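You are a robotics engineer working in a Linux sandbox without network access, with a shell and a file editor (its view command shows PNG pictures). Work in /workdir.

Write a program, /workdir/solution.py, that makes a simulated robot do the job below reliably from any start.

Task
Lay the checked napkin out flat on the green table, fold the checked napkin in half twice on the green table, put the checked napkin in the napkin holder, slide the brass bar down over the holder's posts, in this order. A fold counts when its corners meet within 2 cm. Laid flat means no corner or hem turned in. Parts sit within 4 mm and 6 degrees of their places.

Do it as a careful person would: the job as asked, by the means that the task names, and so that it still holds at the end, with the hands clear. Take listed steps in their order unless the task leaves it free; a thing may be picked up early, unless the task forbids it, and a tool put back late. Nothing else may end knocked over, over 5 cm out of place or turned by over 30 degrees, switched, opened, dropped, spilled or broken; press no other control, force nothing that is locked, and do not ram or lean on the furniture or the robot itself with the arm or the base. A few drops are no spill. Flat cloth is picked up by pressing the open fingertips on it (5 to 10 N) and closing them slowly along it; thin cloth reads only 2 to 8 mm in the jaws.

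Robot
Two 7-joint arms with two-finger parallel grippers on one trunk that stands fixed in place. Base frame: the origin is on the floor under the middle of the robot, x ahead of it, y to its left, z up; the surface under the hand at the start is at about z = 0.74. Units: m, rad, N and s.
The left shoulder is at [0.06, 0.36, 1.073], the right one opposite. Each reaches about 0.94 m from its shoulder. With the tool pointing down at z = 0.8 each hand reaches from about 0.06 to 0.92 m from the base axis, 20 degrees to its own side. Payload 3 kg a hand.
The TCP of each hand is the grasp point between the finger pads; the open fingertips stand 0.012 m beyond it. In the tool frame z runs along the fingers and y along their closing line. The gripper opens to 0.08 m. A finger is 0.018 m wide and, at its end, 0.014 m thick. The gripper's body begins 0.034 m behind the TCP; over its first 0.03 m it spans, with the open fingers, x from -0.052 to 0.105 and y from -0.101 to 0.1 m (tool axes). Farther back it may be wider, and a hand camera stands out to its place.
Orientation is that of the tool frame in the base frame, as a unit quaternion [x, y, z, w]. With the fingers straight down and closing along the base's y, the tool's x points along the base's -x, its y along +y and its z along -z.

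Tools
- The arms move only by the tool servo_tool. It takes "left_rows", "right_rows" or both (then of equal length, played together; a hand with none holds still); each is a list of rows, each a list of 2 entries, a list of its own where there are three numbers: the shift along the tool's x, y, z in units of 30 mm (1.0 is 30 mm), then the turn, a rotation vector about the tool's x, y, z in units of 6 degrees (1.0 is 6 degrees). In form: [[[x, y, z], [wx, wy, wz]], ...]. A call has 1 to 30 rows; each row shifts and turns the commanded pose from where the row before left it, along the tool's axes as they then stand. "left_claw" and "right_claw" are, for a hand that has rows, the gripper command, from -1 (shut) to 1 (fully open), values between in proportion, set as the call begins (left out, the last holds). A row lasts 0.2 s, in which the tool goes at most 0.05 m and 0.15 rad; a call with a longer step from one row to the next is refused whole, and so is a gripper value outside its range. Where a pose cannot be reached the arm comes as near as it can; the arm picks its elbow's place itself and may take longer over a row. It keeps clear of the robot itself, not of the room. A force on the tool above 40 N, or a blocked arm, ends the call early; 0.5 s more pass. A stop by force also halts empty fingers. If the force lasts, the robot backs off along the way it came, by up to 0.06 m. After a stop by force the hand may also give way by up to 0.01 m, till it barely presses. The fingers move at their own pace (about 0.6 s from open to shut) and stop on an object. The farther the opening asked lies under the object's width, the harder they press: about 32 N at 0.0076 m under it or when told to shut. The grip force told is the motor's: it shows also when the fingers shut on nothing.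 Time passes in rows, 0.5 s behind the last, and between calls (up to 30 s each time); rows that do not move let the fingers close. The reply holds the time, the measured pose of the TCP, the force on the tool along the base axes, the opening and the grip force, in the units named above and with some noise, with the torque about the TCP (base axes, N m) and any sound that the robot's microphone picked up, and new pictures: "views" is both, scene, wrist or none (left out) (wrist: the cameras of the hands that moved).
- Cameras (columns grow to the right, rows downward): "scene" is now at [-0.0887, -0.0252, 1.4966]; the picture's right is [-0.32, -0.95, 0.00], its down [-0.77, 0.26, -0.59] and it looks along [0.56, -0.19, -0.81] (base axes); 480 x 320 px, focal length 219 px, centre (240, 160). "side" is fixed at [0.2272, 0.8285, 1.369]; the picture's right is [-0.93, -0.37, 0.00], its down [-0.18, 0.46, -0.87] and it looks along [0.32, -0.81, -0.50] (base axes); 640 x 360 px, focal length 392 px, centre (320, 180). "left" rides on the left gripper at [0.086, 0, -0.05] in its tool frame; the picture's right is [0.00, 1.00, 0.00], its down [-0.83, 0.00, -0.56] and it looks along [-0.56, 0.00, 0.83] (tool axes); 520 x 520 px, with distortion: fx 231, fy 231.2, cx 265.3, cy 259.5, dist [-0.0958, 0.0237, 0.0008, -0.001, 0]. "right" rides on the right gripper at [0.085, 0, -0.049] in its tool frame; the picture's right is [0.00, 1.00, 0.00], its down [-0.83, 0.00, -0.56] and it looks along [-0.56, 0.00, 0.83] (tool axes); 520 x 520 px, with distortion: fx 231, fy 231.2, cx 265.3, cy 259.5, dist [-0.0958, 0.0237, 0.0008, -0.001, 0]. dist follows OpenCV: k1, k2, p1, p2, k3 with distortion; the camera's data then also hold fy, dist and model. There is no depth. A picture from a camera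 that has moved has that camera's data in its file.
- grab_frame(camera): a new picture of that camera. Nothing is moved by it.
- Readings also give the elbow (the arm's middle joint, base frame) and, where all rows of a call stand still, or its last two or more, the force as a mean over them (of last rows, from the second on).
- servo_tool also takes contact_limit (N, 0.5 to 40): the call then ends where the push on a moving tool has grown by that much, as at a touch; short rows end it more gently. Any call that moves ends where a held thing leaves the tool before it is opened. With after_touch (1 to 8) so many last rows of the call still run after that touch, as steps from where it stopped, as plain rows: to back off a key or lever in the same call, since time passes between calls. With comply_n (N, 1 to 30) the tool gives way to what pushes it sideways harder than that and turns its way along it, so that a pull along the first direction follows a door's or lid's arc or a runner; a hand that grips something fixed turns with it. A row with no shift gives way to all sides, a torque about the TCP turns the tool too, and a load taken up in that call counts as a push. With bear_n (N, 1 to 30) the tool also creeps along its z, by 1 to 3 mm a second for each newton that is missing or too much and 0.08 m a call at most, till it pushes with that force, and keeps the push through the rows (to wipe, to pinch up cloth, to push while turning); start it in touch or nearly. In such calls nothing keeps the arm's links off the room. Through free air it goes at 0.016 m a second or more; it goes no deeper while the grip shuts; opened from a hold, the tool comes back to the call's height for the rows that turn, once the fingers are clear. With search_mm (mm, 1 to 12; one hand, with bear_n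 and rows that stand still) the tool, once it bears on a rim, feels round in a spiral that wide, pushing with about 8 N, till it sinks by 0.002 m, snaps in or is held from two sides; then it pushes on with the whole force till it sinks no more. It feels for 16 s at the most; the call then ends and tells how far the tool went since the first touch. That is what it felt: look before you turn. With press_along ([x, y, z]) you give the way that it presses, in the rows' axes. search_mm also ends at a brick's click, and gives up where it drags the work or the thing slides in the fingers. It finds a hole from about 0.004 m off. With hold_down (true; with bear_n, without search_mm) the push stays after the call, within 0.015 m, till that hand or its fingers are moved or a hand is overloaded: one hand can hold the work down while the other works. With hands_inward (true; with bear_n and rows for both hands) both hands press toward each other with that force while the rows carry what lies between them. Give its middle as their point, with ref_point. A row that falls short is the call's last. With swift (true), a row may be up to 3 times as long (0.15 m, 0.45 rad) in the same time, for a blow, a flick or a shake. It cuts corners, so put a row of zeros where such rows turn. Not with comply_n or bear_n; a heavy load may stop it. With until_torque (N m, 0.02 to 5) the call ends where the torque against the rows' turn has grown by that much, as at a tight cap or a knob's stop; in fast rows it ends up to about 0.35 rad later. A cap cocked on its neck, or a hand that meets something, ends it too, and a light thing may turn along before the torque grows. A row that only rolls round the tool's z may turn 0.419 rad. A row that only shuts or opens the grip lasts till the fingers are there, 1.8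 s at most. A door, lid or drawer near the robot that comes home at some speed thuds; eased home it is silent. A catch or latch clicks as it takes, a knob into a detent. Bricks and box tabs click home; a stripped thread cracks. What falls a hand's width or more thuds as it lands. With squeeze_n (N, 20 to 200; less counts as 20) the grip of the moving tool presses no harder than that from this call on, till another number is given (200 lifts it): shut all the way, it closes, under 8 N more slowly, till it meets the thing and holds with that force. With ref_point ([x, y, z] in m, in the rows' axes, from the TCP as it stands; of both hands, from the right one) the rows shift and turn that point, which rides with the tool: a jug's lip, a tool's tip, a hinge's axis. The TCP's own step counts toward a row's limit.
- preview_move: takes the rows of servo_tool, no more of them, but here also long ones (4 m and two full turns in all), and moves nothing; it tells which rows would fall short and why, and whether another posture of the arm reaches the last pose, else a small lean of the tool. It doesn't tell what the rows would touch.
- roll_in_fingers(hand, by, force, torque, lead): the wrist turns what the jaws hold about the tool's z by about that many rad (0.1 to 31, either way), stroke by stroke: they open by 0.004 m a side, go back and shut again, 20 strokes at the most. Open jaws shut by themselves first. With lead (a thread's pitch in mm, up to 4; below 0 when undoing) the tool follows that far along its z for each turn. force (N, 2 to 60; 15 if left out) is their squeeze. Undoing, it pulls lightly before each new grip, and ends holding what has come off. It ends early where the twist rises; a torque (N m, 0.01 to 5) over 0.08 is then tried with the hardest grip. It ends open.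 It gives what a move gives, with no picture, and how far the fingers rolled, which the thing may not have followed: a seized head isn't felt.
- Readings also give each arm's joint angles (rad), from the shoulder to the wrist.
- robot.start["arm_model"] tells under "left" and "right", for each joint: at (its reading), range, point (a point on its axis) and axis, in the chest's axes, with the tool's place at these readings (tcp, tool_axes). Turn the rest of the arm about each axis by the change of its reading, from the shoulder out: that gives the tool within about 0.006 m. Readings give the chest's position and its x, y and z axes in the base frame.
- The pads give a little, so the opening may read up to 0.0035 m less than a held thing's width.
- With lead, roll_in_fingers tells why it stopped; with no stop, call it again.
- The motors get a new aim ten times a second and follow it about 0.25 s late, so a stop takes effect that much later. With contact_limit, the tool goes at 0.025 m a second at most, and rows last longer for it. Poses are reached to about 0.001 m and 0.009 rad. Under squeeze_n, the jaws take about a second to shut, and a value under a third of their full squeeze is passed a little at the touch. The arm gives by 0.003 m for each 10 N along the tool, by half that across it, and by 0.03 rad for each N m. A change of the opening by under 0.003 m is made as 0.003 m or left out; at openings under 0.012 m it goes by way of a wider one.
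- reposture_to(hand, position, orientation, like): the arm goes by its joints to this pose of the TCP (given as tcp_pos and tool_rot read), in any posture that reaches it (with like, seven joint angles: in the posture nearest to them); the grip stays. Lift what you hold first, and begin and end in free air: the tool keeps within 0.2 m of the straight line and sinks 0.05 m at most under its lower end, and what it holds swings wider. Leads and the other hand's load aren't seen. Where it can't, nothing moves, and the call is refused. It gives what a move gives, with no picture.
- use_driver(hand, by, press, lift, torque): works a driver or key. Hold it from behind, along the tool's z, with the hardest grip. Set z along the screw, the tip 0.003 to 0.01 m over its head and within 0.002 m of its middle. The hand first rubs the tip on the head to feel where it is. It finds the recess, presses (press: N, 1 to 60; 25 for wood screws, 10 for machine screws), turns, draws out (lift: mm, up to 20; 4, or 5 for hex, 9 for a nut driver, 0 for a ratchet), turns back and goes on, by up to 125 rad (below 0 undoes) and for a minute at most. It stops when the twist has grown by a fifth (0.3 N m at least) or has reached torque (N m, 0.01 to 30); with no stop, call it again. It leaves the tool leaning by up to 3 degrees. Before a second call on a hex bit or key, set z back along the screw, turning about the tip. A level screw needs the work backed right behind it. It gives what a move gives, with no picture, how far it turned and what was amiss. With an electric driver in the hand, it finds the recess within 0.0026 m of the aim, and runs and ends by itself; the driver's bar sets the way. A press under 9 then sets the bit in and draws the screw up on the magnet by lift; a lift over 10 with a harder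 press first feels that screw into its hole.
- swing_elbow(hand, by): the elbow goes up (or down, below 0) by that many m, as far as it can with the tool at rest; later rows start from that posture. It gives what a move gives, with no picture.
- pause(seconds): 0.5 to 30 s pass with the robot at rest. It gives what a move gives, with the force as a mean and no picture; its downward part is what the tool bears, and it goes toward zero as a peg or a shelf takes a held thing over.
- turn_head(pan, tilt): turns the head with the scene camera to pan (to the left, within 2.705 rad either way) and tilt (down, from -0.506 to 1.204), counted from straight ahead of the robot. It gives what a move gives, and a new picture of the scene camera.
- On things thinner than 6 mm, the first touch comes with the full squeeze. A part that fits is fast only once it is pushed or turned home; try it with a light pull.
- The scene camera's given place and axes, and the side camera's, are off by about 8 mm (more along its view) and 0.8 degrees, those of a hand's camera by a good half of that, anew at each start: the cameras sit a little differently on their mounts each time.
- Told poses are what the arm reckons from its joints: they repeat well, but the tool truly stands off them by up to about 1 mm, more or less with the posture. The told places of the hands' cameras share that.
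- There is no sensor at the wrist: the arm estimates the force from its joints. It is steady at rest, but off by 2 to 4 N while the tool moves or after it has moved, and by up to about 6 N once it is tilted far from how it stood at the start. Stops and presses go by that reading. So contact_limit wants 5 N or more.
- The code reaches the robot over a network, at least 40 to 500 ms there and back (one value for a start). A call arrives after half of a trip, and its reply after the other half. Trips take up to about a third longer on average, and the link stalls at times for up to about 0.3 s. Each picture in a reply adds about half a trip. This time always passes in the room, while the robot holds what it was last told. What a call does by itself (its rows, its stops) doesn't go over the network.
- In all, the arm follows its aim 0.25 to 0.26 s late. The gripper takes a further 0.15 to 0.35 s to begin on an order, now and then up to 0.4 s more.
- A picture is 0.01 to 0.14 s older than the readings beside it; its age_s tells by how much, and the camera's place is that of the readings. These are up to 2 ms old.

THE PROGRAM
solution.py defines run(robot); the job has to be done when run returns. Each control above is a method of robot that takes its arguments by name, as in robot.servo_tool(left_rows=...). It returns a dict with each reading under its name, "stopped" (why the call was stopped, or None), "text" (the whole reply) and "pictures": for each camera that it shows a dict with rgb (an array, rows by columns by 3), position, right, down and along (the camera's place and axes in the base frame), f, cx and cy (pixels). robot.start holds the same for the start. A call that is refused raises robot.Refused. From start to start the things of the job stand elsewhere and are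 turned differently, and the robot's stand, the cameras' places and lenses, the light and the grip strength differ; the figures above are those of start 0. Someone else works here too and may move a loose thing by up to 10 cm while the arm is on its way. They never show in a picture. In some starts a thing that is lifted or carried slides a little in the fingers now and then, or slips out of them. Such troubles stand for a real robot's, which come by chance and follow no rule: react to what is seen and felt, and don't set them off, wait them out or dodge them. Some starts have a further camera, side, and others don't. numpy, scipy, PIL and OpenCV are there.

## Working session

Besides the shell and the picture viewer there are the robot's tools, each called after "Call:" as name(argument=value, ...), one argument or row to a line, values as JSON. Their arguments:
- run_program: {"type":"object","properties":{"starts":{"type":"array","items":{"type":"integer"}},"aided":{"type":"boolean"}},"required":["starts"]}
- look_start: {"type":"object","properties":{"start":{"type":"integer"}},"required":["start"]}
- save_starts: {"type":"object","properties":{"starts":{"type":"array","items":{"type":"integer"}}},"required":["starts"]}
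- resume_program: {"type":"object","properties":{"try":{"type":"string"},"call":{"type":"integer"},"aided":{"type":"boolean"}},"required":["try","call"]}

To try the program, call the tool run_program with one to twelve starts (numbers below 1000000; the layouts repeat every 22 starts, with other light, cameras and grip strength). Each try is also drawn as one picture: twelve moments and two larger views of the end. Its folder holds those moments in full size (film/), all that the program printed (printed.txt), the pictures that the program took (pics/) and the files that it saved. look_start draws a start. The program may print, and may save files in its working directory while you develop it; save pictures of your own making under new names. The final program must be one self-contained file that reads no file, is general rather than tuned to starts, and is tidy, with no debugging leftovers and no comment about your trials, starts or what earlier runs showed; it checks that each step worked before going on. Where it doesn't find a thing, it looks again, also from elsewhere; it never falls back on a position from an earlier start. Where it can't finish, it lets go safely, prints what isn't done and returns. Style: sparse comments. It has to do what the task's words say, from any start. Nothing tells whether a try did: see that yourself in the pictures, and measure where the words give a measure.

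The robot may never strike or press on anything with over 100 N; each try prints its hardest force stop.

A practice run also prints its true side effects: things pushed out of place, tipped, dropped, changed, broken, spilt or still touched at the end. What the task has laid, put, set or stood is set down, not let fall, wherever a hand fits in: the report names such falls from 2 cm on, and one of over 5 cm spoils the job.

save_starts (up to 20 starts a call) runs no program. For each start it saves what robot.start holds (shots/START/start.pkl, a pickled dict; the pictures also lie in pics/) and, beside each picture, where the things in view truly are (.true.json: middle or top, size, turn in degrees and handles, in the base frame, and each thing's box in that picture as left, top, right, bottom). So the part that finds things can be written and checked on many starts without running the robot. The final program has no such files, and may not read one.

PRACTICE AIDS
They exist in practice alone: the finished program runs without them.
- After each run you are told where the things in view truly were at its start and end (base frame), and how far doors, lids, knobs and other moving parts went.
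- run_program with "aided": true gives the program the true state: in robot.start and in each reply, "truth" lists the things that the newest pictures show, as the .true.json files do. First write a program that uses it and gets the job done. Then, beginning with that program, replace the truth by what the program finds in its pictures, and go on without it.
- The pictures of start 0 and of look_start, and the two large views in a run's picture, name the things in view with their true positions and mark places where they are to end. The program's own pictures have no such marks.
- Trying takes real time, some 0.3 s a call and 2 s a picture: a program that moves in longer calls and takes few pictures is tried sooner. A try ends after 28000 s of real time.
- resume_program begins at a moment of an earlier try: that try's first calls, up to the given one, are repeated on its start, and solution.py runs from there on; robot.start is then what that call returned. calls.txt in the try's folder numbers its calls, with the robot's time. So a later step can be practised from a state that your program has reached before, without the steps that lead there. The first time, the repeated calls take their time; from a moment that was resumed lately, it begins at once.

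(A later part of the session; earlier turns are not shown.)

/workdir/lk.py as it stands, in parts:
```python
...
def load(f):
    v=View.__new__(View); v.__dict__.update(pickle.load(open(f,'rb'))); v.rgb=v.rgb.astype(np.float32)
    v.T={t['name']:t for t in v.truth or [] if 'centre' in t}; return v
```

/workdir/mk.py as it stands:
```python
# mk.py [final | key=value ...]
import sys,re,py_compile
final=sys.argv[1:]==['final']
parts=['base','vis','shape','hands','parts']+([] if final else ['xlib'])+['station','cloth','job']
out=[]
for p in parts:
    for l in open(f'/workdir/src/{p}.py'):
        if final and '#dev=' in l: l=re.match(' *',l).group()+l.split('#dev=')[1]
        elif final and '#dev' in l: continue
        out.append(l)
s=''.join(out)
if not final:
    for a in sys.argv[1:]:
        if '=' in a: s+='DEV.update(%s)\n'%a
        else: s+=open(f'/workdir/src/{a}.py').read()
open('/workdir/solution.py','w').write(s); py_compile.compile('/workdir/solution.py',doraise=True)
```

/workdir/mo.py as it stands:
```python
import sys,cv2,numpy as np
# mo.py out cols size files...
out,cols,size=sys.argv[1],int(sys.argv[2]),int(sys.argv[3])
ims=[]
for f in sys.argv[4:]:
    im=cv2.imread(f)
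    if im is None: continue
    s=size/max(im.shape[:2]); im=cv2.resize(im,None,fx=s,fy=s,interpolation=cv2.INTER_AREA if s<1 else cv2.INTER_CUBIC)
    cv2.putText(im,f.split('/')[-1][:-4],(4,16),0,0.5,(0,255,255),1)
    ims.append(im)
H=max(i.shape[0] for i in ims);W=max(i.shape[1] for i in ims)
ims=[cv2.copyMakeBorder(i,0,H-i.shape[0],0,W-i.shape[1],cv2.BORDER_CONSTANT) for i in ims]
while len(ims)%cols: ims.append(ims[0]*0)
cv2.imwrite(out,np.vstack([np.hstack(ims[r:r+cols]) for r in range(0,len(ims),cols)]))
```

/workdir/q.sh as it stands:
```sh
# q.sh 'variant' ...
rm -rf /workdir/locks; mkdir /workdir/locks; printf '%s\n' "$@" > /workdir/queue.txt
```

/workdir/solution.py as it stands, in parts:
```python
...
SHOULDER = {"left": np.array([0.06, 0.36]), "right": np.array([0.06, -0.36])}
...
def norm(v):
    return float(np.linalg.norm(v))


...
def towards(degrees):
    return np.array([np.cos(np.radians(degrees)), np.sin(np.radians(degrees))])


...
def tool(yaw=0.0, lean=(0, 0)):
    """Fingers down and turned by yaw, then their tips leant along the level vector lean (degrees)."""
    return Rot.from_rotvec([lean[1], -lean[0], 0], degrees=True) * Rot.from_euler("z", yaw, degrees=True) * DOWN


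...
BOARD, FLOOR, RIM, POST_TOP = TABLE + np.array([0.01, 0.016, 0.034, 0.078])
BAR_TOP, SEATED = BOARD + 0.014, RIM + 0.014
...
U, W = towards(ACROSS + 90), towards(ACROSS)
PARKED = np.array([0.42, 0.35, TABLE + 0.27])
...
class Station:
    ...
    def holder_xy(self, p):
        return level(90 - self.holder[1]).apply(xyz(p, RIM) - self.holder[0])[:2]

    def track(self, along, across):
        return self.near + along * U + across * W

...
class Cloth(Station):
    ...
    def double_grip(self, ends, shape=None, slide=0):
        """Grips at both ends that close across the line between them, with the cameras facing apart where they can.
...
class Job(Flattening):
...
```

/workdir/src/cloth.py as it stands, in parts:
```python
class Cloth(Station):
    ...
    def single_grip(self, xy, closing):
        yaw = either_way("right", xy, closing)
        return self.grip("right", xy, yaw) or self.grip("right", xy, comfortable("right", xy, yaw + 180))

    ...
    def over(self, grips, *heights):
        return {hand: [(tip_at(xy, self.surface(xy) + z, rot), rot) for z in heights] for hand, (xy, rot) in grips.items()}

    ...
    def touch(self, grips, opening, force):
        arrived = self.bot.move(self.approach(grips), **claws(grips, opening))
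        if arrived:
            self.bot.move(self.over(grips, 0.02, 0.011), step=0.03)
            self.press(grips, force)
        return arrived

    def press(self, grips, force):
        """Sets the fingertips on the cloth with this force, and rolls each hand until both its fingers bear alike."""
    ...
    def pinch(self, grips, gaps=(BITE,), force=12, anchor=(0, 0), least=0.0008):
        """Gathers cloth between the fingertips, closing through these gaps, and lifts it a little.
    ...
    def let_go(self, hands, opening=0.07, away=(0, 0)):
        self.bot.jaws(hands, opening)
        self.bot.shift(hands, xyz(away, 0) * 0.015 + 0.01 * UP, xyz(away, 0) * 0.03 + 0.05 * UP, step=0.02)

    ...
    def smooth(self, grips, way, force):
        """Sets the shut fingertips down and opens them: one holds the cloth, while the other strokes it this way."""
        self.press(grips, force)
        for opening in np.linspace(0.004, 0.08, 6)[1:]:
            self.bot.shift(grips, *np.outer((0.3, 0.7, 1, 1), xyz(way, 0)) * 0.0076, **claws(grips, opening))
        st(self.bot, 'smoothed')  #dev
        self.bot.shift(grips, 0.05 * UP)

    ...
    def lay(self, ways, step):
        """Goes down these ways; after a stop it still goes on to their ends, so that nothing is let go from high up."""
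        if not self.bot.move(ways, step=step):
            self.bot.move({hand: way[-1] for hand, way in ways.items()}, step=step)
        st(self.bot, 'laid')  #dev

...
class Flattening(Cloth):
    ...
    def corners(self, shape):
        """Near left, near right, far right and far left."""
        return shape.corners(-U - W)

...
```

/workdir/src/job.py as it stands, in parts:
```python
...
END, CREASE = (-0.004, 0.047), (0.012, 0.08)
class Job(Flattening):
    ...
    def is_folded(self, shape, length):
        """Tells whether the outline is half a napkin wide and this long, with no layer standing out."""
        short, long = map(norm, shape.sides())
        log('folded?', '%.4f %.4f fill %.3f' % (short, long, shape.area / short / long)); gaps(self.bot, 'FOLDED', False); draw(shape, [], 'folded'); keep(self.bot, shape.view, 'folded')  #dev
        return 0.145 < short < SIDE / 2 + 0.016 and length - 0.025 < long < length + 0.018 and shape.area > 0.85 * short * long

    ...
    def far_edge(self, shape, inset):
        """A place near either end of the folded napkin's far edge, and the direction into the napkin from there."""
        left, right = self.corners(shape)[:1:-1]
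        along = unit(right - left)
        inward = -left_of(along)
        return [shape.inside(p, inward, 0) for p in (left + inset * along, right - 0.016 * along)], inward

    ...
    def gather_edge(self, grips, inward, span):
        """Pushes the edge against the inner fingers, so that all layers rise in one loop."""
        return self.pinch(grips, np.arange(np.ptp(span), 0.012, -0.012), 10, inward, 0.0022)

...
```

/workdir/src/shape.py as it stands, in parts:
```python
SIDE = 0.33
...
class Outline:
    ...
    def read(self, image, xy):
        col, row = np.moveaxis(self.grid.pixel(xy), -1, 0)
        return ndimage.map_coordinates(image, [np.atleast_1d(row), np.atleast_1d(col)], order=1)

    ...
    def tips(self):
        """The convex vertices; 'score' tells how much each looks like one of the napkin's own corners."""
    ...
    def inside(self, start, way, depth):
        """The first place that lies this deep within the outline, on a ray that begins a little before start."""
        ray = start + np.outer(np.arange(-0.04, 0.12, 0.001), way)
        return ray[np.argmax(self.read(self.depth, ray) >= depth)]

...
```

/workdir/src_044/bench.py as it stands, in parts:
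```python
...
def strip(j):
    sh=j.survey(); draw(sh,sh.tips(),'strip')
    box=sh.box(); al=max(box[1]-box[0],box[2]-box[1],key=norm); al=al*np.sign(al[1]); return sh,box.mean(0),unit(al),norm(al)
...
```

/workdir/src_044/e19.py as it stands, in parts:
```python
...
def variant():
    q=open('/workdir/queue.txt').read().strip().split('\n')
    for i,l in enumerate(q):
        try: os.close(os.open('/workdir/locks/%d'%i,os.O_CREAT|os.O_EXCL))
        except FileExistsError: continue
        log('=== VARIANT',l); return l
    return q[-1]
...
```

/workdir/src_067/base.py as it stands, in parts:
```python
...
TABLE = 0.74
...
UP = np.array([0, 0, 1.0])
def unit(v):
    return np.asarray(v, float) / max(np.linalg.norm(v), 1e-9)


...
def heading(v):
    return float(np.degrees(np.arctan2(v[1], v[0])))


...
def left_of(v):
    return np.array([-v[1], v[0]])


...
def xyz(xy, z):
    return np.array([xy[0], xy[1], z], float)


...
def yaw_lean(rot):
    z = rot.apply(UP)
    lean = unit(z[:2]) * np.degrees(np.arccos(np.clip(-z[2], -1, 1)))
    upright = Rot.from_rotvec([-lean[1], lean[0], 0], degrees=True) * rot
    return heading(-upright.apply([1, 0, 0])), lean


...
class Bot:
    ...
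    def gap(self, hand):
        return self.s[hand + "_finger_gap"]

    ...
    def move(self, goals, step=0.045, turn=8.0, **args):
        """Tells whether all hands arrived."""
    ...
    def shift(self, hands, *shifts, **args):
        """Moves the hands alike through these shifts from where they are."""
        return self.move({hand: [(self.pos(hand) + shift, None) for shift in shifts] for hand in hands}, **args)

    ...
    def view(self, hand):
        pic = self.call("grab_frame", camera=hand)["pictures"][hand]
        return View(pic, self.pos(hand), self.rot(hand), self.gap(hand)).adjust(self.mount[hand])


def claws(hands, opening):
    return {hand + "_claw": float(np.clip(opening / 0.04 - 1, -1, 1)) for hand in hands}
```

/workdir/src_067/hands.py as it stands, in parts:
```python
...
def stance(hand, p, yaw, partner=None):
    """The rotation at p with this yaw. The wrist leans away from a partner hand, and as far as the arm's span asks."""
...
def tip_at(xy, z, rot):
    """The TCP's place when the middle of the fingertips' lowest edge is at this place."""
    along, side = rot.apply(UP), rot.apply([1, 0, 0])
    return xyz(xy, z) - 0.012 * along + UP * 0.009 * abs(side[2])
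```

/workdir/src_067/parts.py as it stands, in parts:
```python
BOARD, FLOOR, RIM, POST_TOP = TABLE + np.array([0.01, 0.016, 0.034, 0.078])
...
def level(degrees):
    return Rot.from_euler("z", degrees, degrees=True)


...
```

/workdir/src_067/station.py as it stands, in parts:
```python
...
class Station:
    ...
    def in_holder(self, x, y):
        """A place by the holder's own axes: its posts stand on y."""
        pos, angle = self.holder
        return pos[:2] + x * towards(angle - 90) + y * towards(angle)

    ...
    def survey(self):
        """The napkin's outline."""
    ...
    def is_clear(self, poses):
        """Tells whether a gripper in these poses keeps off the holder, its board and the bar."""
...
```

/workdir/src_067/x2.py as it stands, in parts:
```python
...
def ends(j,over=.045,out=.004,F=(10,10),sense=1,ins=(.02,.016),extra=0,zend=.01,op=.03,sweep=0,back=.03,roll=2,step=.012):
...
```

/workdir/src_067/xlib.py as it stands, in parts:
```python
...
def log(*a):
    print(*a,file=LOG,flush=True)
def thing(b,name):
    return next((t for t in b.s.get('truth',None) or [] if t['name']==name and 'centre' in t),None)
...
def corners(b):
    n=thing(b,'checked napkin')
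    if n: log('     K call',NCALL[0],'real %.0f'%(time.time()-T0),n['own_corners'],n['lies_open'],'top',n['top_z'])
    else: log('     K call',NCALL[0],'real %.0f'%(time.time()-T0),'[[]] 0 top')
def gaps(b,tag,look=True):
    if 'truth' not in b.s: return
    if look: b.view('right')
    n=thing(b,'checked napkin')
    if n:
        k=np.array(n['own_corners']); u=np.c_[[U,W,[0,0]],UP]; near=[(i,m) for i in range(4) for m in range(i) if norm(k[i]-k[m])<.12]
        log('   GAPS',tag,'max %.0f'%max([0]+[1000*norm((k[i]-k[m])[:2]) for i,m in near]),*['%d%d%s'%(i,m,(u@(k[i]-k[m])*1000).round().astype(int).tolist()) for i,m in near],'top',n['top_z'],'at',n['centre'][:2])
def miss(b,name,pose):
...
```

```bash
cd /workdir; cat > t14.py <<'E'
import re,glob,numpy as np
rows=[];rr=[]
for f in glob.glob('runs/079*/log.txt'):
    L=open(f).read().split('\n')
    for i,l in enumerate(L):
        m=re.match(r'touch(\d).*\| l \[(.*?)\] Fz([-\d.]+)',l)
        if m:
            p=np.array(m[2].split(),float); sh=next((x for x in L[i:i+8] if x.startswith('shut')),''); g=re.search(r'\| l .*? g([\d.]+)',sh)
            rows.append((np.hypot(p[0]-.06,p[1]-.36),p[2],float(m[3]),float(g[1]) if g else np.nan,p[0]))
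        m=re.match(r'touch(\d).*\| r \[(.*?)\] Fz([-\d.]+)',l)
        if m:
            p=np.array(m[2].split(),float); k=i-1;n=0
            while L[k].startswith('   !!'): n+='passed its' in L[k]; k-=1
            rr.append((np.hypot(p[0]-.06,p[1]+.36),int(m[1]),n))
a=np.array(rows)
for lo in np.arange(.72,.85,.01):
    s=a[(a[:,0]>=lo)&(a[:,0]<lo+.01)]
    if len(s): print('%.2f n%d z %.4f max %.4f F %.1f miss %d'%(lo,len(s),np.median(s[:,1]),s[:,1].max(),np.median(s[:,2]),(s[:,3]<.0008).sum()))
a=np.array(rr)
for lo in np.arange(.26,.8,.03):
    s=a[(a[:,0]>=lo)&(a[:,0]<lo+.03)]
    if len(s): print('R %.2f n%d iters %.1f with stop %d'%(lo,len(s),s[:,1].mean(),(s[:,2]>0).sum()))
E
python3 t14.py; grep -h "would meet" runs/079*/log.txt | sed -E 's/!! [0-9]+ servo_tool [0-9.]+//' | cut -c1-150 | sed -E 's/[0-9]+/N/g' | sort | uniq -c | sort -rn | head -4; grep -B2 -A2 "would meet" runs/079_start5/log.txt | cut -c1-200 | head -24
```

```text
0.72 n3 z 0.7560 max 0.7570 F 10.7 miss 0
0.74 n6 z 0.7560 max 0.7570 F 11.2 miss 0
0.75 n10 z 0.7555 max 0.7570 F 10.8 miss 1
0.76 n5 z 0.7560 max 0.7570 F 11.2 miss 0
0.77 n14 z 0.7560 max 0.7560 F 10.6 miss 0
0.78 n19 z 0.7560 max 0.7590 F 10.2 miss 0
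0.79 n26 z 0.7560 max 0.7570 F 10.9 miss 0
0.80 n26 z 0.7555 max 0.8450 F 10.9 miss 0
0.81 n28 z 0.7560 max 0.7570 F 10.8 miss 0
0.82 n26 z 0.7560 max 0.7950 F 10.6 miss 0
0.83 n5 z 0.7560 max 0.7570 F 10.8 miss 0
R 0.35 n3 iters 4.0 with stop 2
R 0.38 n13 iters 4.6 with stop 6
R 0.41 n74 iters 4.8 with stop 40
R 0.44 n34 iters 3.5 with stop 0
R 0.47 n44 iters 2.6 with stop 0
R 0.50 n86 iters 2.5 with stop 0
R 0.53 n91 iters 2.7 with stop 0
R 0.56 n41 iters 3.4 with stop 0
R 0.59 n30 iters 3.7 with stop 0
R 0.62 n12 iters 3.4 with stop 0
R 0.65 n12 iters 4.1 with stop 0
R 0.68 n20 iters 4.0 with stop 0
R 0.71 n5 iters 4.4 with stop 0
R 0.74 n9 iters 4.7 with stop 0
R 0.77 n3 iters 4.7 with stop 0
    123     left hand out of reach, approached as far as the arm can: row N (row N: the arm would meet the other arm; short by N.N m and N.N rad)
     17    PREVIEW left hand would fall short: row N (row N: the arm would meet the other arm; short by N.N m and N.N rad; another posture of the
      8    PREVIEW left hand would fall short: row N (row N: the arm would meet the other arm; short by N.N m and N.N rad; another posture of the a
      4    PREVIEW left hand would fall short: row N (row N: the arm would meet the robot's body; short by N.N m and N.N rad; another posture of 
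   stations [ 0.686 -0.204] [ 0.305 -0.424]
laid t190 | l [ 0.303 -0.421  0.762] Fz0.0 g0.0021 33.7 | r [ 0.413 -0.61   0.762] Fz2.2 g0.0043 5.1
   !! 99 servo_tool 195.9 left hand out of reach, approached as far as the arm can: row 1 (row 1: the arm would meet the other arm; short by 0.01 m and 0.0 rad)
   !! 100 servo_tool 196.7 left hand out of reach, approached as far as the arm can: row 1 (row 1: the arm would meet the other arm; short by 0.039 m and 0.0 rad)
REPOSTURE left [ 0.278 -0.435  0.831] [0.42 0.35 1.01]
     K call 103 real 404 [[0.432, -0.592, 0.741], [0.298, -0.428, 0.74], [0.535, -0.29, 0.745], [0.639, -0.567, 0.741]] 0.7 top 0.769
--
   stations [ 0.686 -0.204] [ 0.305 -0.424]
laid t319 | l [ 0.305 -0.422  0.766] Fz4.9 g0.0024 33.7 | r [ 0.457 -0.684  0.761] Fz-0.2 g0.0017 33.9
   !! 159 servo_tool 324.0 left hand out of reach, approached as far as the arm can: row 4 (row 4: the arm would meet the other arm; short by 0.007 m and 0.0 rad)
   !! 160 servo_tool 325.2 left hand out of reach, approached as far as the arm can: row 1 (row 1: the arm would meet the other arm; short by 0.032 m and 0.0 rad)
   !! 161 servo_tool 326.0 left hand out of reach, approached as far as the arm can: row 1 (row 1: the arm would meet the other arm; short by 0.032 m and 0.0 rad)
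REPOSTURE left [ 0.282 -0.433  0.805] [0.42 0.35 1.01]
     K call 164 real 623 [[0.476, -0.687, 0.741], [0.307, -0.434, 0.741], [0.503, -0.289, 0.741], [0.646, -0.587, 0.744]] 0.76 top 0.766
--
   stations [ 0.686 -0.204] [ 0.305 -0.424]
laid t435 | l [ 0.304 -0.418  0.765] Fz-1.7 g0.0022 33.6 | r [ 0.466 -0.701  0.761] Fz1.8 g0.0018 33.8
   !! 217 servo_tool 439.6 left hand out of reach, approached as far as the arm can: row 3 (row 3: the arm would meet the other arm; short by 0.004 m and 0.0 rad)
   !! 218 servo_tool 440.9 left hand out of reach, approached as far as the arm can: row 1 (row 1: the arm would meet the other arm; short by 0.037 m and 0.0 rad)
   !! 219 servo_tool 441.7 left hand out of reach, approached as far as the arm can: row 1 (row 1: the arm would meet the other arm; short by 0.037 m and 0.0 rad)
REPOSTURE left [ 0.282 -0.429  0.796] [0.42 0.35 1.01]
     K call 222 real 855 [[0.457, -0.689, 0.742], [0.278, -0.433, 0.756], [0.492, -0.284, 0.741], [0.659, -0.571, 0.747]] 0.81 top 0.768
--
   stations [ 0.686 -0.204] [ 0.305 -0.424]
```

```bash
cd /workdir; cat > t13.py <<'E'
import os,sys,numpy as np
os.chdir('/tmp'); G={}; exec(open('/workdir/solution.py').read(),G); globals().update(G)
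class R:
    class Refused(Exception): pass
    start=dict(left_tcp_pos=PARKED,left_tool_rot=tool(-60).as_quat(),right_tcp_pos=[.5,-.4,1.1],right_tool_rot=tool(0).as_quat())
    def preview_move(s,**a): return dict(text='ok')
def job(hx,hy):
    j=Job(R()); j.holder=(np.array([hx,hy,RIM]),90); j.bar=(np.array([hx-.164,hy,BAR_TOP]),90); j.front=hx-.243
    passing=j.holder[0][:2]+.214*W; j.near=passing+U*(.293-passing[0])/U[0]; return j
def why(j,c,th,inset=.022):
    u,w=towards(th),towards(th-90); e=lambda s,i=inset:[c+s*u+(i-.0825)*w,c+s*u+.066*w]
    if j.holder_xy(c-.0825*w+np.linspace(-.165,.165,30)[:,None][0]*u) is None: pass
    if any(abs(y)<.15 and x<.118 for x,y in (j.holder_xy(c-.0825*w+s*u) for s in np.linspace(-.165,.165,20))): return 'b'
    if not j.double_grip(e(.165-.0215),slide=-.0255*u): return 'E'
    if not j.double_grip(e(-.046),slide=-.034*u): return 'C'
    if not j.double_grip(e(-.09),slide=-.04*u): return 's'
    return '#' if norm(c-SHOULDER['right'])>.45 else '+'
if __name__=='__main__':
  for hx,hy in ((.442,-.07),(.492,-.02),(.442,-.02)):
    j=job(hx,hy); print(hx,hy,'columns: th 20 30 40 50; inside: across .06..0.13')
    for along in np.arange(.32,.15,-.02):
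        print('%.2f'%along,' | '.join(''.join(why(j,j.track(along,a),th) for a in np.arange(.06,.135,.01)) for th in (20,25,30,35,40,50)))
E
python3 t13.py
```

```text
0.442 -0.07 columns: th 20 30 40 50; inside: across .06..0.13
0.32 EEEEEEEE | EEEEEEEE | EEEEEEEE | EECEEEEE | ECC#EEEE | EEEECCCE
0.30 EEEEEEEE | EEEEEEEE | EEEEEEEE | ECCEEEEE | EEEC#EEE | bEEEECCC
0.28 EEEEEEEE | EEEEEEEE | ECCEEEEE | EEEEEEEE | bEEE#CEE | bbEEECCC
0.26 EEEEEEEE | ECEEEEEE | EEEEEEEE | EEEEEEEE | bEEE#sEE | bbbEEECC
0.24 EEEEEEEE | EEEEEEEE | EEEEEEEE | EEEEEEEE | bbEEEsCE | bbbEEEEC
0.22 EEEEEEEE | EEEEEEEE | EEEEEEEE | bEEE#sEE | bbEEECCE | bbbbEEEE
0.20 EEEEEEEE | EEEEEEEE | EEEEEEEE | bEEE#sEE | bbEEECCC | bbbbbEEE
0.18 EEEEEEEE | EEEEEEEE | EEEEEEEE | bEEE+sEE | bbEEEECC | bbbbEEEE
0.16 EEEEEEEE | EEEEEEEE | EEEEEEEE | bEEE+sCE | bbEEEECC | bbbEEEEE
0.492 -0.02 columns: th 20 30 40 50; inside: across .06..0.13
0.32 EEEEEEEE | EEEEEEEE | EEEEEEEE | EEEEEEEE | bEEEEEEE | bbbEEECC
0.30 EEEEEEEE | EEEEEEEE | EEEEEEEE | EEEEEEEE | bbEEEEEE | bbbEEEEC
0.28 EEEEEEEE | EEEEEEEE | EEEEEEEE | EEEEEEEE | bbEEE##E | bbbbEEEE
0.26 EEEEEEEE | EEEEEEEE | EEEEEEEE | bEEEEEEE | bbEEE##C | bbbbEEEE
0.24 EEEEEEEE | EEEEEEEE | EEEEEEEE | bEEEEEEE | bbEEEEsC | bbbbbEEE
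0.22 EEEEEEEE | EEEEEEEE | EEEEEEEE | bEEEEEEE | bbEEEEsC | bbbEEEEE
0.20 EEEEEEEE | EEEEEEEE | EEEEEEEE | EEEEE##s | bEEEEEsC | bbEEEEEE
0.18 EEEEEEEE | EEEEEEEE | EEEEEEEE | EEEEE+#s | EEEEEEsC | bEEEEEEC
0.16 EEEEEEEE | EEEEEEEE | EEEE+EEE | EEEEE++s | EEEEEEsC | EEEEEECC
0.442 -0.02 columns: th 20 30 40 50; inside: across .06..0.13
0.32 CEEEEEEE | CCCEEEEE | CCCCEEEE | ECC###EE | ECC##### | EEEE###s
0.30 CCEEEEEE | ECCCEEEE | ECC##EEE | ECC####E | EEEE#### | bEEEE##s
0.28 CCCEEEEE | ECCCEEEE | ECC###EE | EEE##### | bEEEEEE# | bbEEE##s
0.26 CCCEEEEE | CCCCCEEE | EEE####E | EEEEEEEE | bEEE#### | bbbEEE#s
0.24 CCCCEEEE | EEEC##EE | EEEEEEEE | EEEEEEEE | bbEE#### | bbbEEEEs
0.22 EEE##EEE | EEEEEEEE | EEEEEEEE | bEEEEEEE | bbEEE### | bbbbEEEE
0.20 EEEEEEEE | EEEEEEEE | EEEEEEEE | bEEEEEEE | bbEEE### | bbbbbEEE
0.18 EEEEEEEE | EEEEEEEE | EEEEEEEE | bEEE+++# | bbEEEE+# | bbbbEEEE
0.16 EEEEEEEE | EEEEEEEE | EEEEEEEE | bEEEE+++ | bbEEEE++ | bbbEEEEE
```

```bash
cd /workdir; cat > t15.py <<'E'
from t13 import *
import pickle
s=pickle.load(open('/workdir/shots/0/start.pkl','rb'))
print([np.degrees(j['range']).round() for j in s['arm_model']['left']['joints']] if 'joints' in s['arm_model']['left'] else s['arm_model']['left'])
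j=job(.442,-.07)
for a in (.07,.08,.09,.1,.11,.12):
    th=40; c=j.track(.28,a); u,w=towards(th),towards(th-90); ends=[c+.1435*u-.06*w,c+.1435*u+.066*w]
    for hand,e,o,yaw in (('left',*ends,th-90),('right',*ends[::-1],th+90)):
        rot=stance(hand,xyz(e,TABLE+.012),yaw,o)
        print(hand,e.round(3),'r %.3f'%norm(e-SHOULDER[hand]),yaw_lean(rot)[1].round(),j.is_clear([(tip_at(e,TABLE,rot),rot)]),j.is_clear([(tip_at(e-.0255*u,TABLE,rot),rot)]),end=' | ')
    print()
E
python3 t15.py
```

```text
{'at': [0.46513, 0.40265, 0.08151, 1.58109, -0.03473, 1.15942, 0.55379], 'range': [[-2.86234, 2.86234], [-1.72788, 1.72788], [-2.86234, 2.86234], [0.10472, 3.03687], [-2.86234, 2.86234], [-0.57596, 3.12414], [-3.64774, 2.07694]], 'point': [[0.06, 0.36, 0.0], [0.06, 0.36, 0.0], [0.1707, 0.3045, 0.2907], [0.2353, 0.2645, 0.2585], [0.5641, 0.0645, 0.1805], [0.5641, 0.0645, 0.1805], [0.639, 0.0182, 0.0735]], 'axis': [[0.0, 0.0, -1.0], [0.4485, 0.8938, 0.0], [-0.3502, 0.1757, -0.92], [0.5139, 0.8572, -0.0319], [-0.7795, 0.4822, 0.3999], [0.5261, 0.8504, 0.0], [0.0001, -0.0001, 1.0]], 'slides': [False, False, False, False, False, False, False], 'tcp': [0.6389, 0.0182, -0.0265], 'tool_axes': [[-1.0, 0.0001, 0.0001], [0.0001, 1.0, 0.0001], [-0.0001, 0.0001, -1.0]]}
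left [ 0.642 -0.186] r 0.798 [ 11. -13.] False False | right [ 0.723 -0.282] r 0.667 [-11.  13.] True True | 
left [ 0.647 -0.194] r 0.807 [ 11. -13.] False False | right [ 0.728 -0.291] r 0.671 [-11.  13.] True True | 
left [ 0.652 -0.203] r 0.817 [ 12. -15.] True False | right [ 0.733 -0.299] r 0.676 [-11.  13.] True True | 
left [ 0.657 -0.212] r 0.826 [ 15. -18.] True False | right [ 0.738 -0.308] r 0.680 [-11.  13.] True True | 
left [ 0.662 -0.22 ] r 0.836 [ 18. -21.] True False | right [ 0.743 -0.317] r 0.684 [-11.  13.] True True | 
left [ 0.667 -0.229] r 0.846 [ 22. -27.] False False | right [ 0.748 -0.325] r 0.689 [-11.  13.] True True | 
```

```bash
cd /workdir; cat > t15.py <<'E'
from t13 import *
def pose(j,R,d,t):
    h=heading(j.in_holder(.113,-.125)-SHOULDER['left'])+d
    return SHOULDER['left']+R*towards(h),h+90+t
def E(j,c,th,inset=.022):
    u,w=towards(th),towards(th-90); e=lambda s,i=inset:[c+s*u+(i-.0825)*w,c+s*u+.066*w]
    if any(abs(y)<.153 and x<.121 for x,y in (j.holder_xy(c-.0825*w+s*u) for s in np.linspace(-.165,.165,20))): return 'b'
    if not j.double_grip(e(.165-.0215),slide=-.0255*u): return 'E'
    if not j.double_grip(e(-.09),slide=-.04*u): return 's'
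    return '#'
def C(j,c,th,inset=.022):
    u,w=towards(th),towards(th-90); e=lambda s,i=inset:[c+s*u+(i-.0825)*w,c+s*u+.066*w]
    if not j.double_grip(e(.0825-.046),slide=-.034*u): return 'C'
    return '#' if min(norm(c-SHOULDER['right']),norm(e(0)[1]-SHOULDER['right']))>.445 else '+'
for hx,hy in ((.442,-.07),(.492,-.02),(.442,-.02)):
    j=job(hx,hy); print(hx,hy,'corner r %.3f'%norm(j.in_holder(.113,-.125)-SHOULDER['left']),'columns: twist -8 -4 0 4 8; inside R .83...90')
    for d in (4,2,1,0,-1,-2,-4):
        print('%3d'%d,' | '.join(''.join(E(j,*pose(j,R,d,t)) for R in np.arange(.83,.905,.01)) for t in (-8,-4,0,4,8)))
    print('C: twist -10 0 10 20 30')
    for d in (14,12,10,8,-4,-6,-8,-10,-12):
        print('%3d'%d,' | '.join(''.join(C(j,*pose(j,R,d,t)) for R in np.arange(.83,.905,.01)) for t in (-10,0,10,20,30)))
E
python3 t15.py
```

```text
0.442 -0.07 corner r 0.744 columns: twist -8 -4 0 4 8; inside R .83...90
  4 bbbEEEEE | bbsEEEEE | bbsEEEEE | bbssEEEE | bsssEEEE
  2 bbbEEEEE | bbbssEEE | bbsss#EE | bbsssssE | bbssssss
  1 bbbEEEEE | bbsssEEE | bbbss#EE | bbs#sssE | bbssssss
  0 bbbEEEEE | bbsssEEE | bbss##EE | bbb#sssE | bbEE#sss
 -1 bbbEEEEE | bbsssEEE | bbE#s#EE | bbb###sE | bbEE#sss
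 -2 bbEEEEEE | bbbs#EEE | bbE###EE | bbEE##sE | bbbEEsss
 -4 bbEEEEEE | bbE##EEE | bbEE##EE | bbbEE#sE | bbEEEEss
C: twist -10 0 10 20 30
 14 CCCCCCCC | CCCCCCCC | CCCCCCCC | CCCCCCCC | CCCCCCCC
 12 ##CCCCCC | ##CCCCCC | ##CCCCCC | CCCCCCCC | CCCCCCCC
 10 ######CC | ######CC | C#####CC | CCCCCCCC | CCCCCCCC
  8 ######CC | CCC####C | CCC##### | C####### | CCCCCCCC
 -4 CCCCCCCC | CCCCC##C | CCCCCC## | CCCCCCCC | CCCCCCCC
 -6 CCCCCCCC | CCCCC##C | CCCCCCC# | CCCCCCCC | CCCCCCCC
 -8 CCCCCCCC | CCCC###C | CCCCC#C# | CCCCCC## | CCCCC##C
-10 CCCCCCCC | CCCC###C | CCCCC### | CCCC#### | CCCC###C
-12 CCCCCCCC | CC+++++C | CC+++++# | CCC++++# | CC+++++C
0.492 -0.02 corner r 0.743 columns: twist -8 -4 0 4 8; inside R .83...90
  4 bbbEEEEE | bbEEEEEE | bbEEEEEE | bbEEEEEE | bEEEEEEE
  2 bbEEEEEE | bbEEEEEE | bbEEEEEE | bEEEEEEE | bbEEEEEE
  1 bbbEEEEE | bbEEEEEE | bbEEEEEE | bbEEEEEE | bbEEEEEE
  0 bbbEEEEE | bbEEEEEE | bbEEEEEE | bbEEEEEE | bbEEEEEE
 -1 bbEEEEEE | bbEEEEEE | bbEEEEEE | bbEEEEEE | bbEEEEEE
 -2 bbEEEEEE | bbE#EEEE | bbE#EEEE | bbEE#EEE | bbbEEsEE
 -4 bbEEEEEE | bbE##EEE | bbEEEEEE | bbbEE#sE | bbEEEEss
C: twist -10 0 10 20 30
 14 CCCCCCCC | CCCCCCCC | CCCCCCCC | CCCCCCCC | CCCCCCCC
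 12 CCCCCCCC | CCCCCCCC | CCCCCCCC | CCCCCCCC | CCCCCCCC
 10 CCCCCCCC | CCCCCCCC | CCCCCCCC | CCCCCCCC | CCCCCCCC
  8 CCCCCCCC | CCCCCCCC | CCCCCCCC | CCCCCCCC | CCCCCCCC
 -4 CCCCCCCC | CCCCC##C | CCCCCC## | CCCCCCCC | CCCCCCCC
 -6 CCCCCCCC | CCCC###C | CCCCCCC# | CCCCCCC# | CCCCCCCC
 -8 CCCCCCCC | CCCC###C | CCCC#C## | CCCCCC## | CCCCC##C
-10 CCCCCCCC | CCCC###C | CCCC#### | CCC##### | CC#####C
-12 CCC#C#CC | CC#####C | CCC##### | C####### | C######C
0.442 -0.02 corner r 0.707 columns: twist -8 -4 0 4 8; inside R .83...90
  4 EEEEEEEE | EEEEEEEE | EEEEEEEE | EEEEEEEE | EEEEEEEE
  2 EEEEEEEE | sEEEEEEE | sEEEEEEE | ##EEEEEE | ###EEEEE
  1 ss#EEEEE | s##EEEEE | s###EEEE | s###EEEE | #####EEE
  0 s##EEEEE | s####EEE | ######EE | ######sE | #####sss
 -1 s##EEEEE | s####EEE | ######EE | ######sE | E####sss
 -2 s##EEEEE | #####EEE | ######EE | ######sE | EE###sss
 -4 ###EEEEE | #####EEE | ######EE | E#####sE | EE###sss
C: twist -10 0 10 20 30
 14 CCCCCCCC | CCCCCCCC | CCCCCCCC | CCCCCCCC | CCCCCCCC
 12 CCCCCCCC | CCCCCCCC | CCCCCCCC | CCCCCCCC | CCCCCCCC
 10 #CCCCCCC | CCCCCCCC | CCCCCCCC | CCCCCCCC | CCCCCCCC
  8 #####CCC | ####CCCC | ####CCCC | CCCCCCCC | CCCCCCCC
 -4 CCCCCCCC | C######C | CC###### | CC###### | CCCCCCCC
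 -6 CCCCCCCC | C######C | CC###### | CCC##### | CCCC###C
 -8 CCCCCCCC | C######C | C####### | CC###### | CC#####C
-10 CC#CC#CC | #######C | #C###### | C####### | #######C
-12 #C####CC | #######C | ######## | ######## | #######C
```

```bash
cd /workdir; cat > src/x2.py <<'E'
import os
def variant():
    q=open('/workdir/queue.txt').read().strip().split('\n')
    for i,l in enumerate(q):
        try: os.close(os.open('/workdir/locks/%d'%i,os.O_CREAT|os.O_EXCL))
        except FileExistsError: continue
        log('=== VARIANT',l); return l
    return q[-1]
NS=[0]
def snap(b,tag,h='left'):
    v=b.view(h); cv2.imwrite('s%02d_%s.png'%(NS[0],tag),v.rgb.astype(np.uint8)[100:460,80:440,::-1]); NS[0]+=1
def run(robot):
    j=Job(robot); j.holder=(np.array([.441,-.019,RIM]),90); j.bar=(np.array([.277,-.019,BAR_TOP]),90); j.front=.2; j.near=np.array([.293,-.351])
    j.bot.mount['right']=np.array([.004,.001,-.003,-.002,.004,-.009]); j.napkin=np.array([.5,-.364])
    exec(variant(),globals(),dict(j=j,b=j.bot))
def teller(b,o,u,z=TABLE):
    def at(tag,pic=None):
        snap(b,tag,pic or 'right'); n=thing(b,'checked napkin'); f=lambda p:(np.c_[[u,left_of(u),[0,0]],UP]@(p-xyz(o,z))*1000).round().astype(int).tolist()
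        if not n: return
        k=np.array(n['own_corners']); log('   AT',tag,*[f(k[i]) for i in (1,0,3,2)],'tips',f(b.tips('right')),'g',b.gap('right'),'top',n['top_z'],'max %.0f'%max(1000*norm((p-q)[:2]) for p in k for q in k))
    return at
def ways(rot,l): return {'right':[(tip_at(p,TABLE+z,rot),rot) for p,z in l]}
def watch(j,xy,u):
    w=left_of(u); w=w*np.sign(w[1]); j.bot.move({'left':(xyz(xy+.3*w,TABLE+.16),tool(heading(-w),35*-w))})
def one(j,span=END,F=10,over=.002,iron=(0,),lift=.05):
    b=j.bot; sh=j.survey(); edge,u=j.far_edge(sh,.016); e=sh.inside(np.mean(edge,0),u,0); at=teller(b,e,u); at('start')
    g={'right':j.single_grip(e+np.mean(span)*u,heading(u))}; rot=g['right'][1]; watch(j,e+.16*u,u)
    if not j.gather_edge(g,u,span): return
    at('lift')
    chord=np.mean([sh.inside(p+SIDE*u,-u,0)-p for p in edge],0); a,half,held=unit(chord),norm(chord)/2,span[1]
    top,end=half-held-.015,2*half-held+over
    b.move(ways(rot,[(e+s*a,z) for s,z in ((held+.045,.05),(half-.02,top),(half+.02,top),(end-.035,lift))]),step=.02); at('air','left'); at('air')
    j.lay(ways(rot,[(e+end*a,.012)]),.02); at('laid'); j.napkin=e+.75*chord
    j.let_go(['right'],.03); at('free'); mid=b.tips('right')[:2]-.03*a
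    for side in iron:
        g={'right':(mid+side*left_of(a),Rot.from_rotvec(xyz(-2*left_of(a),0),degrees=True)*rot)}
        b.move(j.over(g,.04),**claws(g,.004)); b.move(j.over(g,.02,.012),step=.012); j.smooth(g,a,6); at('iron')
    j.is_folded(j.survey(),SIDE/2); at('end')
def put(j,span=(-.004,.075),F=10,Fr=8,opening=.08,x_end=.075,sense=1,anchor=1,side=0):
    b=j.bot; sh=j.survey(); edge,u=j.far_edge(sh,.016); e=sh.inside(np.mean(edge,0),u,0); at=teller(b,e,u); at('start')
    g={'right':j.single_grip(e+np.mean(span)*u,heading(u))}; rot=g['right'][1]
    if not j.pinch(g,np.arange(np.ptp(span),.012,-.012),F,u,.0022): return
    at('lift'); p=e+span[1]*u; L=.165-span[1]+.016
    b.move(ways(rot,[(p+.03*u,.08),(p+.04*u,.22)]),step=.025)
    v=-sense*towards(j.holder[1]-90); rot=level(heading(v)-heading(u))*rot; at=teller(b,j.in_holder(0,0),v,FLOOR)
    line=lambda l:ways(rot,[(j.in_holder(sense*x,0),z) for x,z in l])
    b.move(line([(-.078,.22)]),step=.025); at('hang')
    j.lay(line([(-.078,L+.04),(-.073,L+.018),(-.038,L+.005),(.002,L-.027),(x_end-.03,.047),(x_end,.032)]),.015); at('laid')
    g={'right':(b.tips('right')[:2],rot)}; j.press(g,Fr); at('down'); last=.004
    for op in np.linspace(.004,opening,6)[1:]:
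        b.shift(g,*np.outer((.3,.7,1,1),xyz(anchor*v,0))*(op-last)/2,**claws(g,op)); last=op; at('op%.0f'%(1000*op))
    b.shift(g,.09*UP); at('up'); j.napkin=j.in_holder(0,0); j.is_folded(j.survey(),SIDE/2); at('end')
E
python3 mk.py x2 guard; sh q.sh 'one(j)' 'put(j)'
```

```text
(no output)
```

Call:
resume_program(
  try="056_start2",
  call=268,
  aided=true,
)

```text
start 2: the program ran to its end; ended at 645 s after 42 calls; force stops 0; side effects: none; picture: runs/080_start2/film.png
truly, at the start (base frame, m): checked napkin middle [0.547, -0.731, 0.76], its own corners [[0.65, -0.701, 0.741], [0.567, -0.777, 0.741], [0.573, -0.781, 0.778], [0.492, -0.62, 0.741]], 26% lying open; green table top [0.596, -0.3, 0.74], turned -90.0 degrees; napkin holder top [0.442, -0.02, 0.756], turned -90.0 degrees; brass bar middle [0.277, -0.02, 0.757], turned -90.0 degrees; napkin holder middle [0.442, -0.02, 0.784], turned -90.0 degrees; slim maple board middle [0.405, -0.02, 0.745], turned -90.0 degrees
truly, at the end (base frame, m): checked napkin middle [0.456, -0.365, 0.743], its own corners [[0.347, -0.339, 0.741], [0.355, -0.333, 0.741], [0.357, -0.342, 0.756], [0.345, -0.343, 0.745]], 27% lying open; green table top [0.596, -0.3, 0.74], turned -90.0 degrees; napkin holder top [0.442, -0.02, 0.756], turned -90.0 degrees; brass bar middle [0.277, -0.02, 0.757], turned -90.0 degrees; napkin holder middle [0.442, -0.02, 0.784], turned -90.0 degrees
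```

Call:
resume_program(
  try="068_start2",
  call=298,
  aided=true,
)

```text
start 2: the program ran to its end; ended at 695 s after 44 calls; force stops 0; side effects: none; picture: runs/081_start2/film.png
truly, at the start (base frame, m): checked napkin middle [0.547, -0.731, 0.76], its own corners [[0.65, -0.701, 0.741], [0.567, -0.777, 0.741], [0.573, -0.781, 0.778], [0.492, -0.62, 0.741]], 26% lying open; green table top [0.596, -0.3, 0.74], turned -90.0 degrees; napkin holder top [0.442, -0.02, 0.756], turned -90.0 degrees; brass bar middle [0.277, -0.02, 0.757], turned -90.0 degrees; napkin holder middle [0.442, -0.02, 0.784], turned -90.0 degrees; slim maple board middle [0.405, -0.02, 0.745], turned -90.0 degrees
truly, at the end (base frame, m): checked napkin middle [0.431, -0.02, 0.764], its own corners [[0.391, 0.058, 0.757], [0.387, 0.043, 0.757], [0.36, 0.056, 0.757], [0.371, 0.055, 0.757]], 21% lying open; green table top [0.596, -0.3, 0.74], turned -90.0 degrees; napkin holder top [0.442, -0.02, 0.756], turned -90.0 degrees; brass bar middle [0.277, -0.02, 0.757], turned -90.0 degrees; napkin holder middle [0.442, -0.02, 0.784], turned -90.0 degrees; slim maple board middle [0.405, -0.02, 0.745], turned -90.0 degrees
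```

```bash
cd /workdir; for r in 080 081; do grep -E "VARIANT|AT |!!|MISS|CRASH|Error|folded\?" runs/${r}*/log.txt | cut -c1-200; done; python3 mo.py v/a.png 6 280 runs/080*/s*.png runs/080*/d*.png runs/081*/s*.png runs/081*/d*.png
```

```text
=== VARIANT one(j)
   AT start [322, -85, 1] [331, -84, 1] [5, -78, 12] [-1, -75, 1] tips [160, 48, 297] g 0.0798 top 0.755 max 332
   AT lift [323, -86, 1] [332, -84, 1] [24, -63, 40] [25, -54, 22] tips [65, 0, 28] g 0.0032 top 0.789 max 309
   AT air [323, -86, 1] [332, -84, 1] [220, -63, 60] [220, -55, 43] tips [258, -1, 51] g 0.0032 top 0.811 max 116
   AT air [323, -86, 1] [332, -84, 1] [221, -62, 60] [220, -55, 43] tips [258, -1, 51] g 0.0032 top 0.811 max 116
   AT laid [325, -85, 1] [334, -84, 1] [259, -66, 29] [262, -61, 4] tips [292, 0, 14] g 0.0035 top 0.774 max 77
   AT free [325, -85, 1] [335, -84, 1] [339, -81, 5] [329, -76, 15] tips [293, 0, 62] g 0.0304 top 0.76 max 15
   AT iron [326, -86, 1] [336, -85, 1] [340, -83, 5] [329, -78, 16] tips [300, 0, 52] g 0.0798 top 0.756 max 14
folded? 0.1713 0.1792 fill 0.979
   AT end [326, -86, 1] [336, -85, 1] [340, -83, 5] [329, -78, 16] tips [197, 33, 297] g 0.0798 top 0.756 max 14
=== VARIANT put(j)
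   AT start [162, -79, 1] [171, -77, 1] [168, -74, 10] [166, -73, 10] tips [-5, 49, 297] g 0.0801 top 0.756 max 9
   AT lift [188, -80, 1] [196, -79, 1] [193, -76, 11] [186, -73, 13] tips [93, -1, 28] g 0.0038 top 0.802 max 12
   AT hang [78, -57, 63] [83, -70, 66] [96, -60, 82] [101, -72, 101] tips [77, -1, 203] g 0.0038 top 0.993 max 27
   AT laid [51, -56, 6] [48, -74, 1] [40, -68, 21] [26, -78, 14] tips [-75, 1, 16] g 0.0038 top 0.805 max 33
   AT down [51, -56, 6] [48, -74, 1] [40, -68, 22] [27, -77, 15] tips [-75, 1, 3] g 0.0038 top 0.793 max 32
   AT op19 [51, -56, 5] [48, -74, 1] [42, -67, 22] [29, -78, 19] tips [-69, 1, 3] g 0.0185 top 0.79 max 31
   AT op34 [51, -57, 4] [49, -74, 1] [48, -67, 22] [35, -78, 20] tips [-60, 1, 2] g 0.0343 top 0.786 max 26
   AT op50 [52, -57, 1] [49, -75, 1] [58, -71, 5] [59, -74, 5] tips [-53, 1, 2] g 0.049 top 0.787 max 18
   AT op65 [52, -57, 1] [49, -76, 1] [65, -72, 3] [70, -75, 4] tips [-45, 1, 2] g 0.0648 top 0.787 max 25
   AT op80 [54, -62, 1] [50, -77, 1] [70, -74, 1] [80, -76, 1] tips [-37, 1, 2] g 0.0794 top 0.787 max 30
   AT up [54, -62, 1] [50, -77, 1] [70, -74, 1] [81, -75, 1] tips [-37, 1, 90] g 0.0798 top 0.784 max 31
folded? 0.1981 0.2191 fill 0.846
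   AT end [54, -62, 1] [50, -77, 1] [70, -74, 1] [81, -75, 1] tips [-65, 0, 281] g 0.0798 top 0.784 max 31
```

View /workdir/v/a.png

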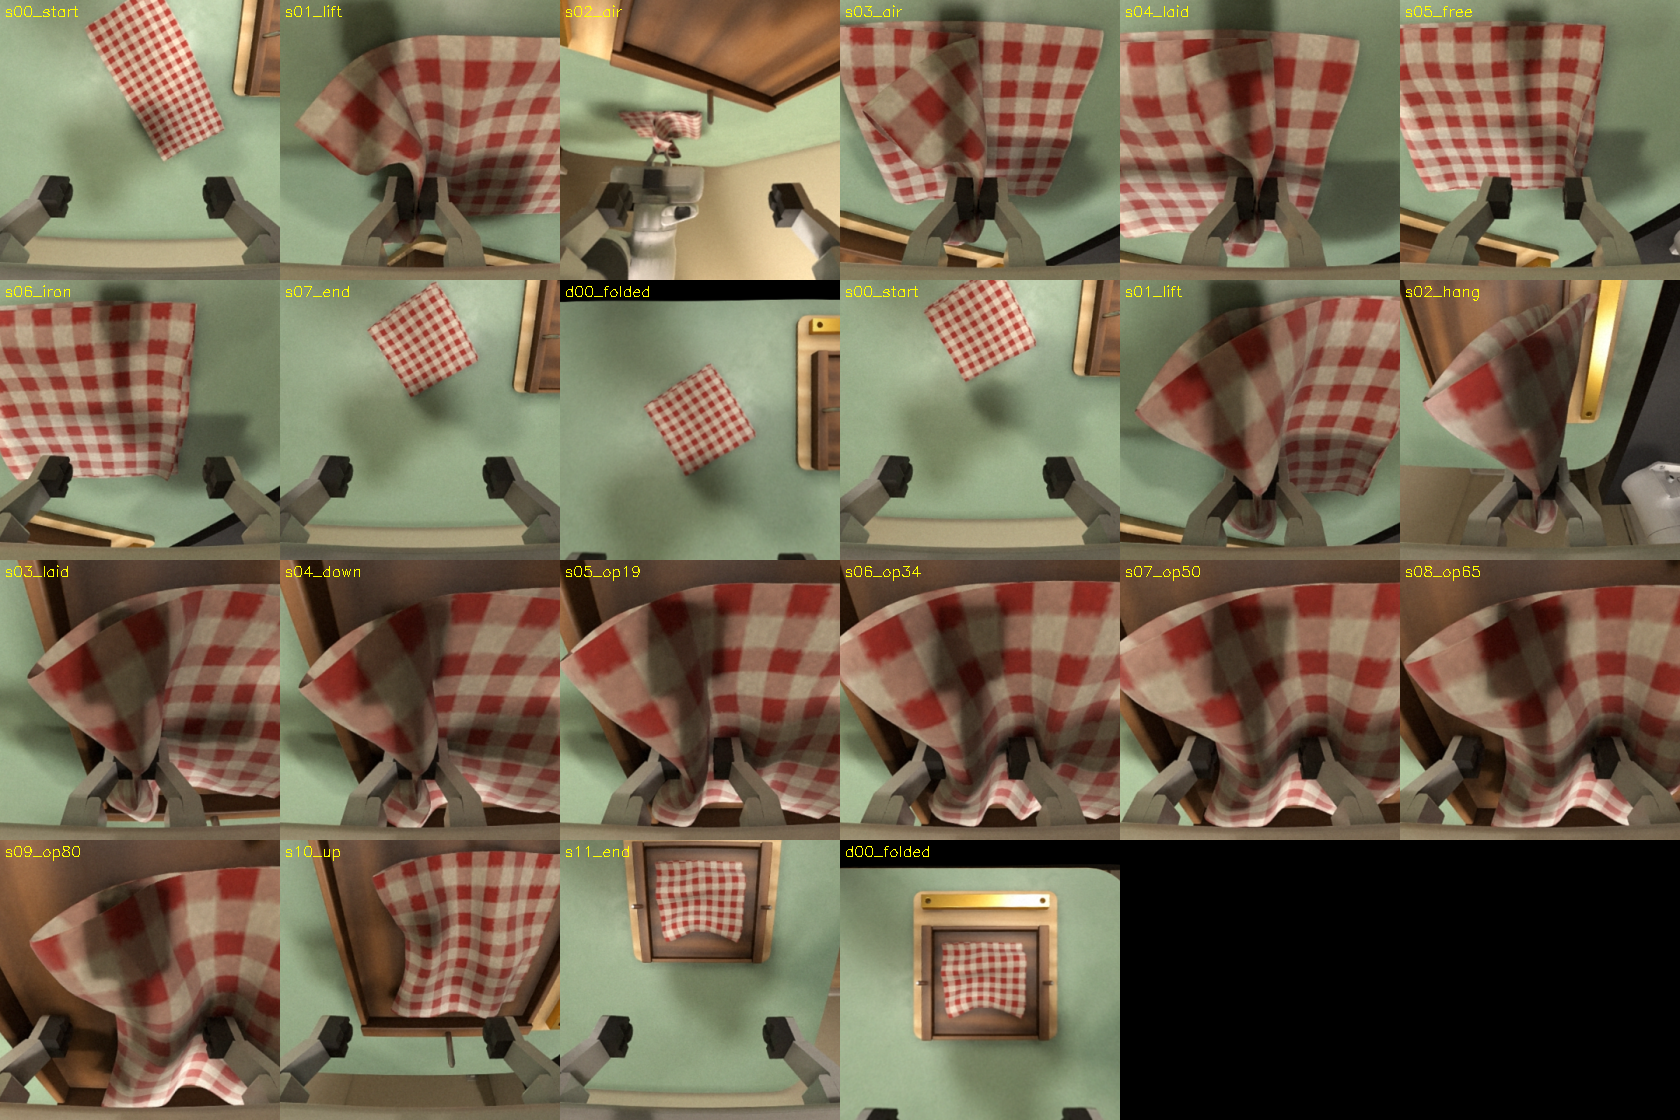

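```bash
cd /workdir; python3 - <<'E'
s=open('src/x2.py').read()
i=s.index('def put(')
s=s[:i]+'''def put(j,span=(-.004,.075),F=10,x_end=.06,sense=1,z_end=.03,opening=.05,edge='far',irons=(),drift=0):
    b=j.bot; sh=j.survey(); c=j.corners(sh); l,r={'far':(c[3],c[2]),'near':(c[1],c[0]),'right':(c[2],c[1]),'left':(c[0],c[3])}[edge]
    u=-left_of(unit(r-l)); e=sh.inside((l+r)/2,u,0); at=teller(b,e,u); at('start')
    g={'right':j.single_grip(e+np.mean(span)*u,heading(u))}; rot=g['right'][1]
    if not j.pinch(g,np.arange(np.ptp(span),.012,-.012),F,u,.0022): return
    at('lift'); p=e+span[1]*u; L=.165-span[1]+.016+.02
    b.move(ways(rot,[(p+.03*u,.08),(p+.04*u,.22)]),step=.025)
    v=-sense*towards(j.holder[1]-90); rot=level(heading(v)-heading(u))*rot; at=teller(b,j.in_holder(0,0),v,FLOOR)
    line=lambda l:ways(rot,[(j.in_holder(sense*x,0),z) for x,z in l])
    b.move(line([(-.07,.22)]),step=.025); at('hang')
    j.lay(line([(-.07,L+.04),(-.065,L+.018),(-.038,L+.005),(-.005,L-.03),(x_end-.025,.055),(x_end,z_end)]),.015); at('laid')
    g=['right']; b.shift(g,*np.outer((.3,.7,1,1,1),xyz(v,0))*drift,**claws(g,opening)); at('open'); b.shift(g,.06*UP); at('free')
    for x,way,force in irons:
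        g={'right':(j.in_holder(sense*x,0),rot)}
        b.move(j.over(g,.05),**claws(g,.004)); b.move(j.over(g,.02,.012),step=.012); j.smooth(g,way*v,force); at('iron')
    b.shift(g,.04*UP); j.napkin=j.in_holder(0,0); j.is_folded(j.survey(),SIDE/2); at('end')
'''
open('src/x2.py','w').write(s)
E
python3 mk.py x2 guard; sh q.sh 'put(j,irons=((0,-1,6),(.055,1,6)))' 'put(j,span=END,irons=((0,-1,6),(.055,1,6)))' 'put(j,span=END,edge="near",x_end=.045,irons=((0,-1,6),))'
cat > last.sh <<'E'
# last.sh cols size runs...
c=$1; z=$2; shift; shift; f=""
for r in "$@"; do grep -h -E "VARIANT|AT |!!|MISS|CRASH|Error|folded\?" /workdir/runs/${r}*/log.txt | cut -c1-200; f="$f $(ls /workdir/runs/${r}*/s*.png | grep -v -E "$SKIP" | tr '\n' ' ')"; done
python3 /workdir/mo.py /workdir/v/a.png $c $z $f; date
E
```

```text
(no output)
```

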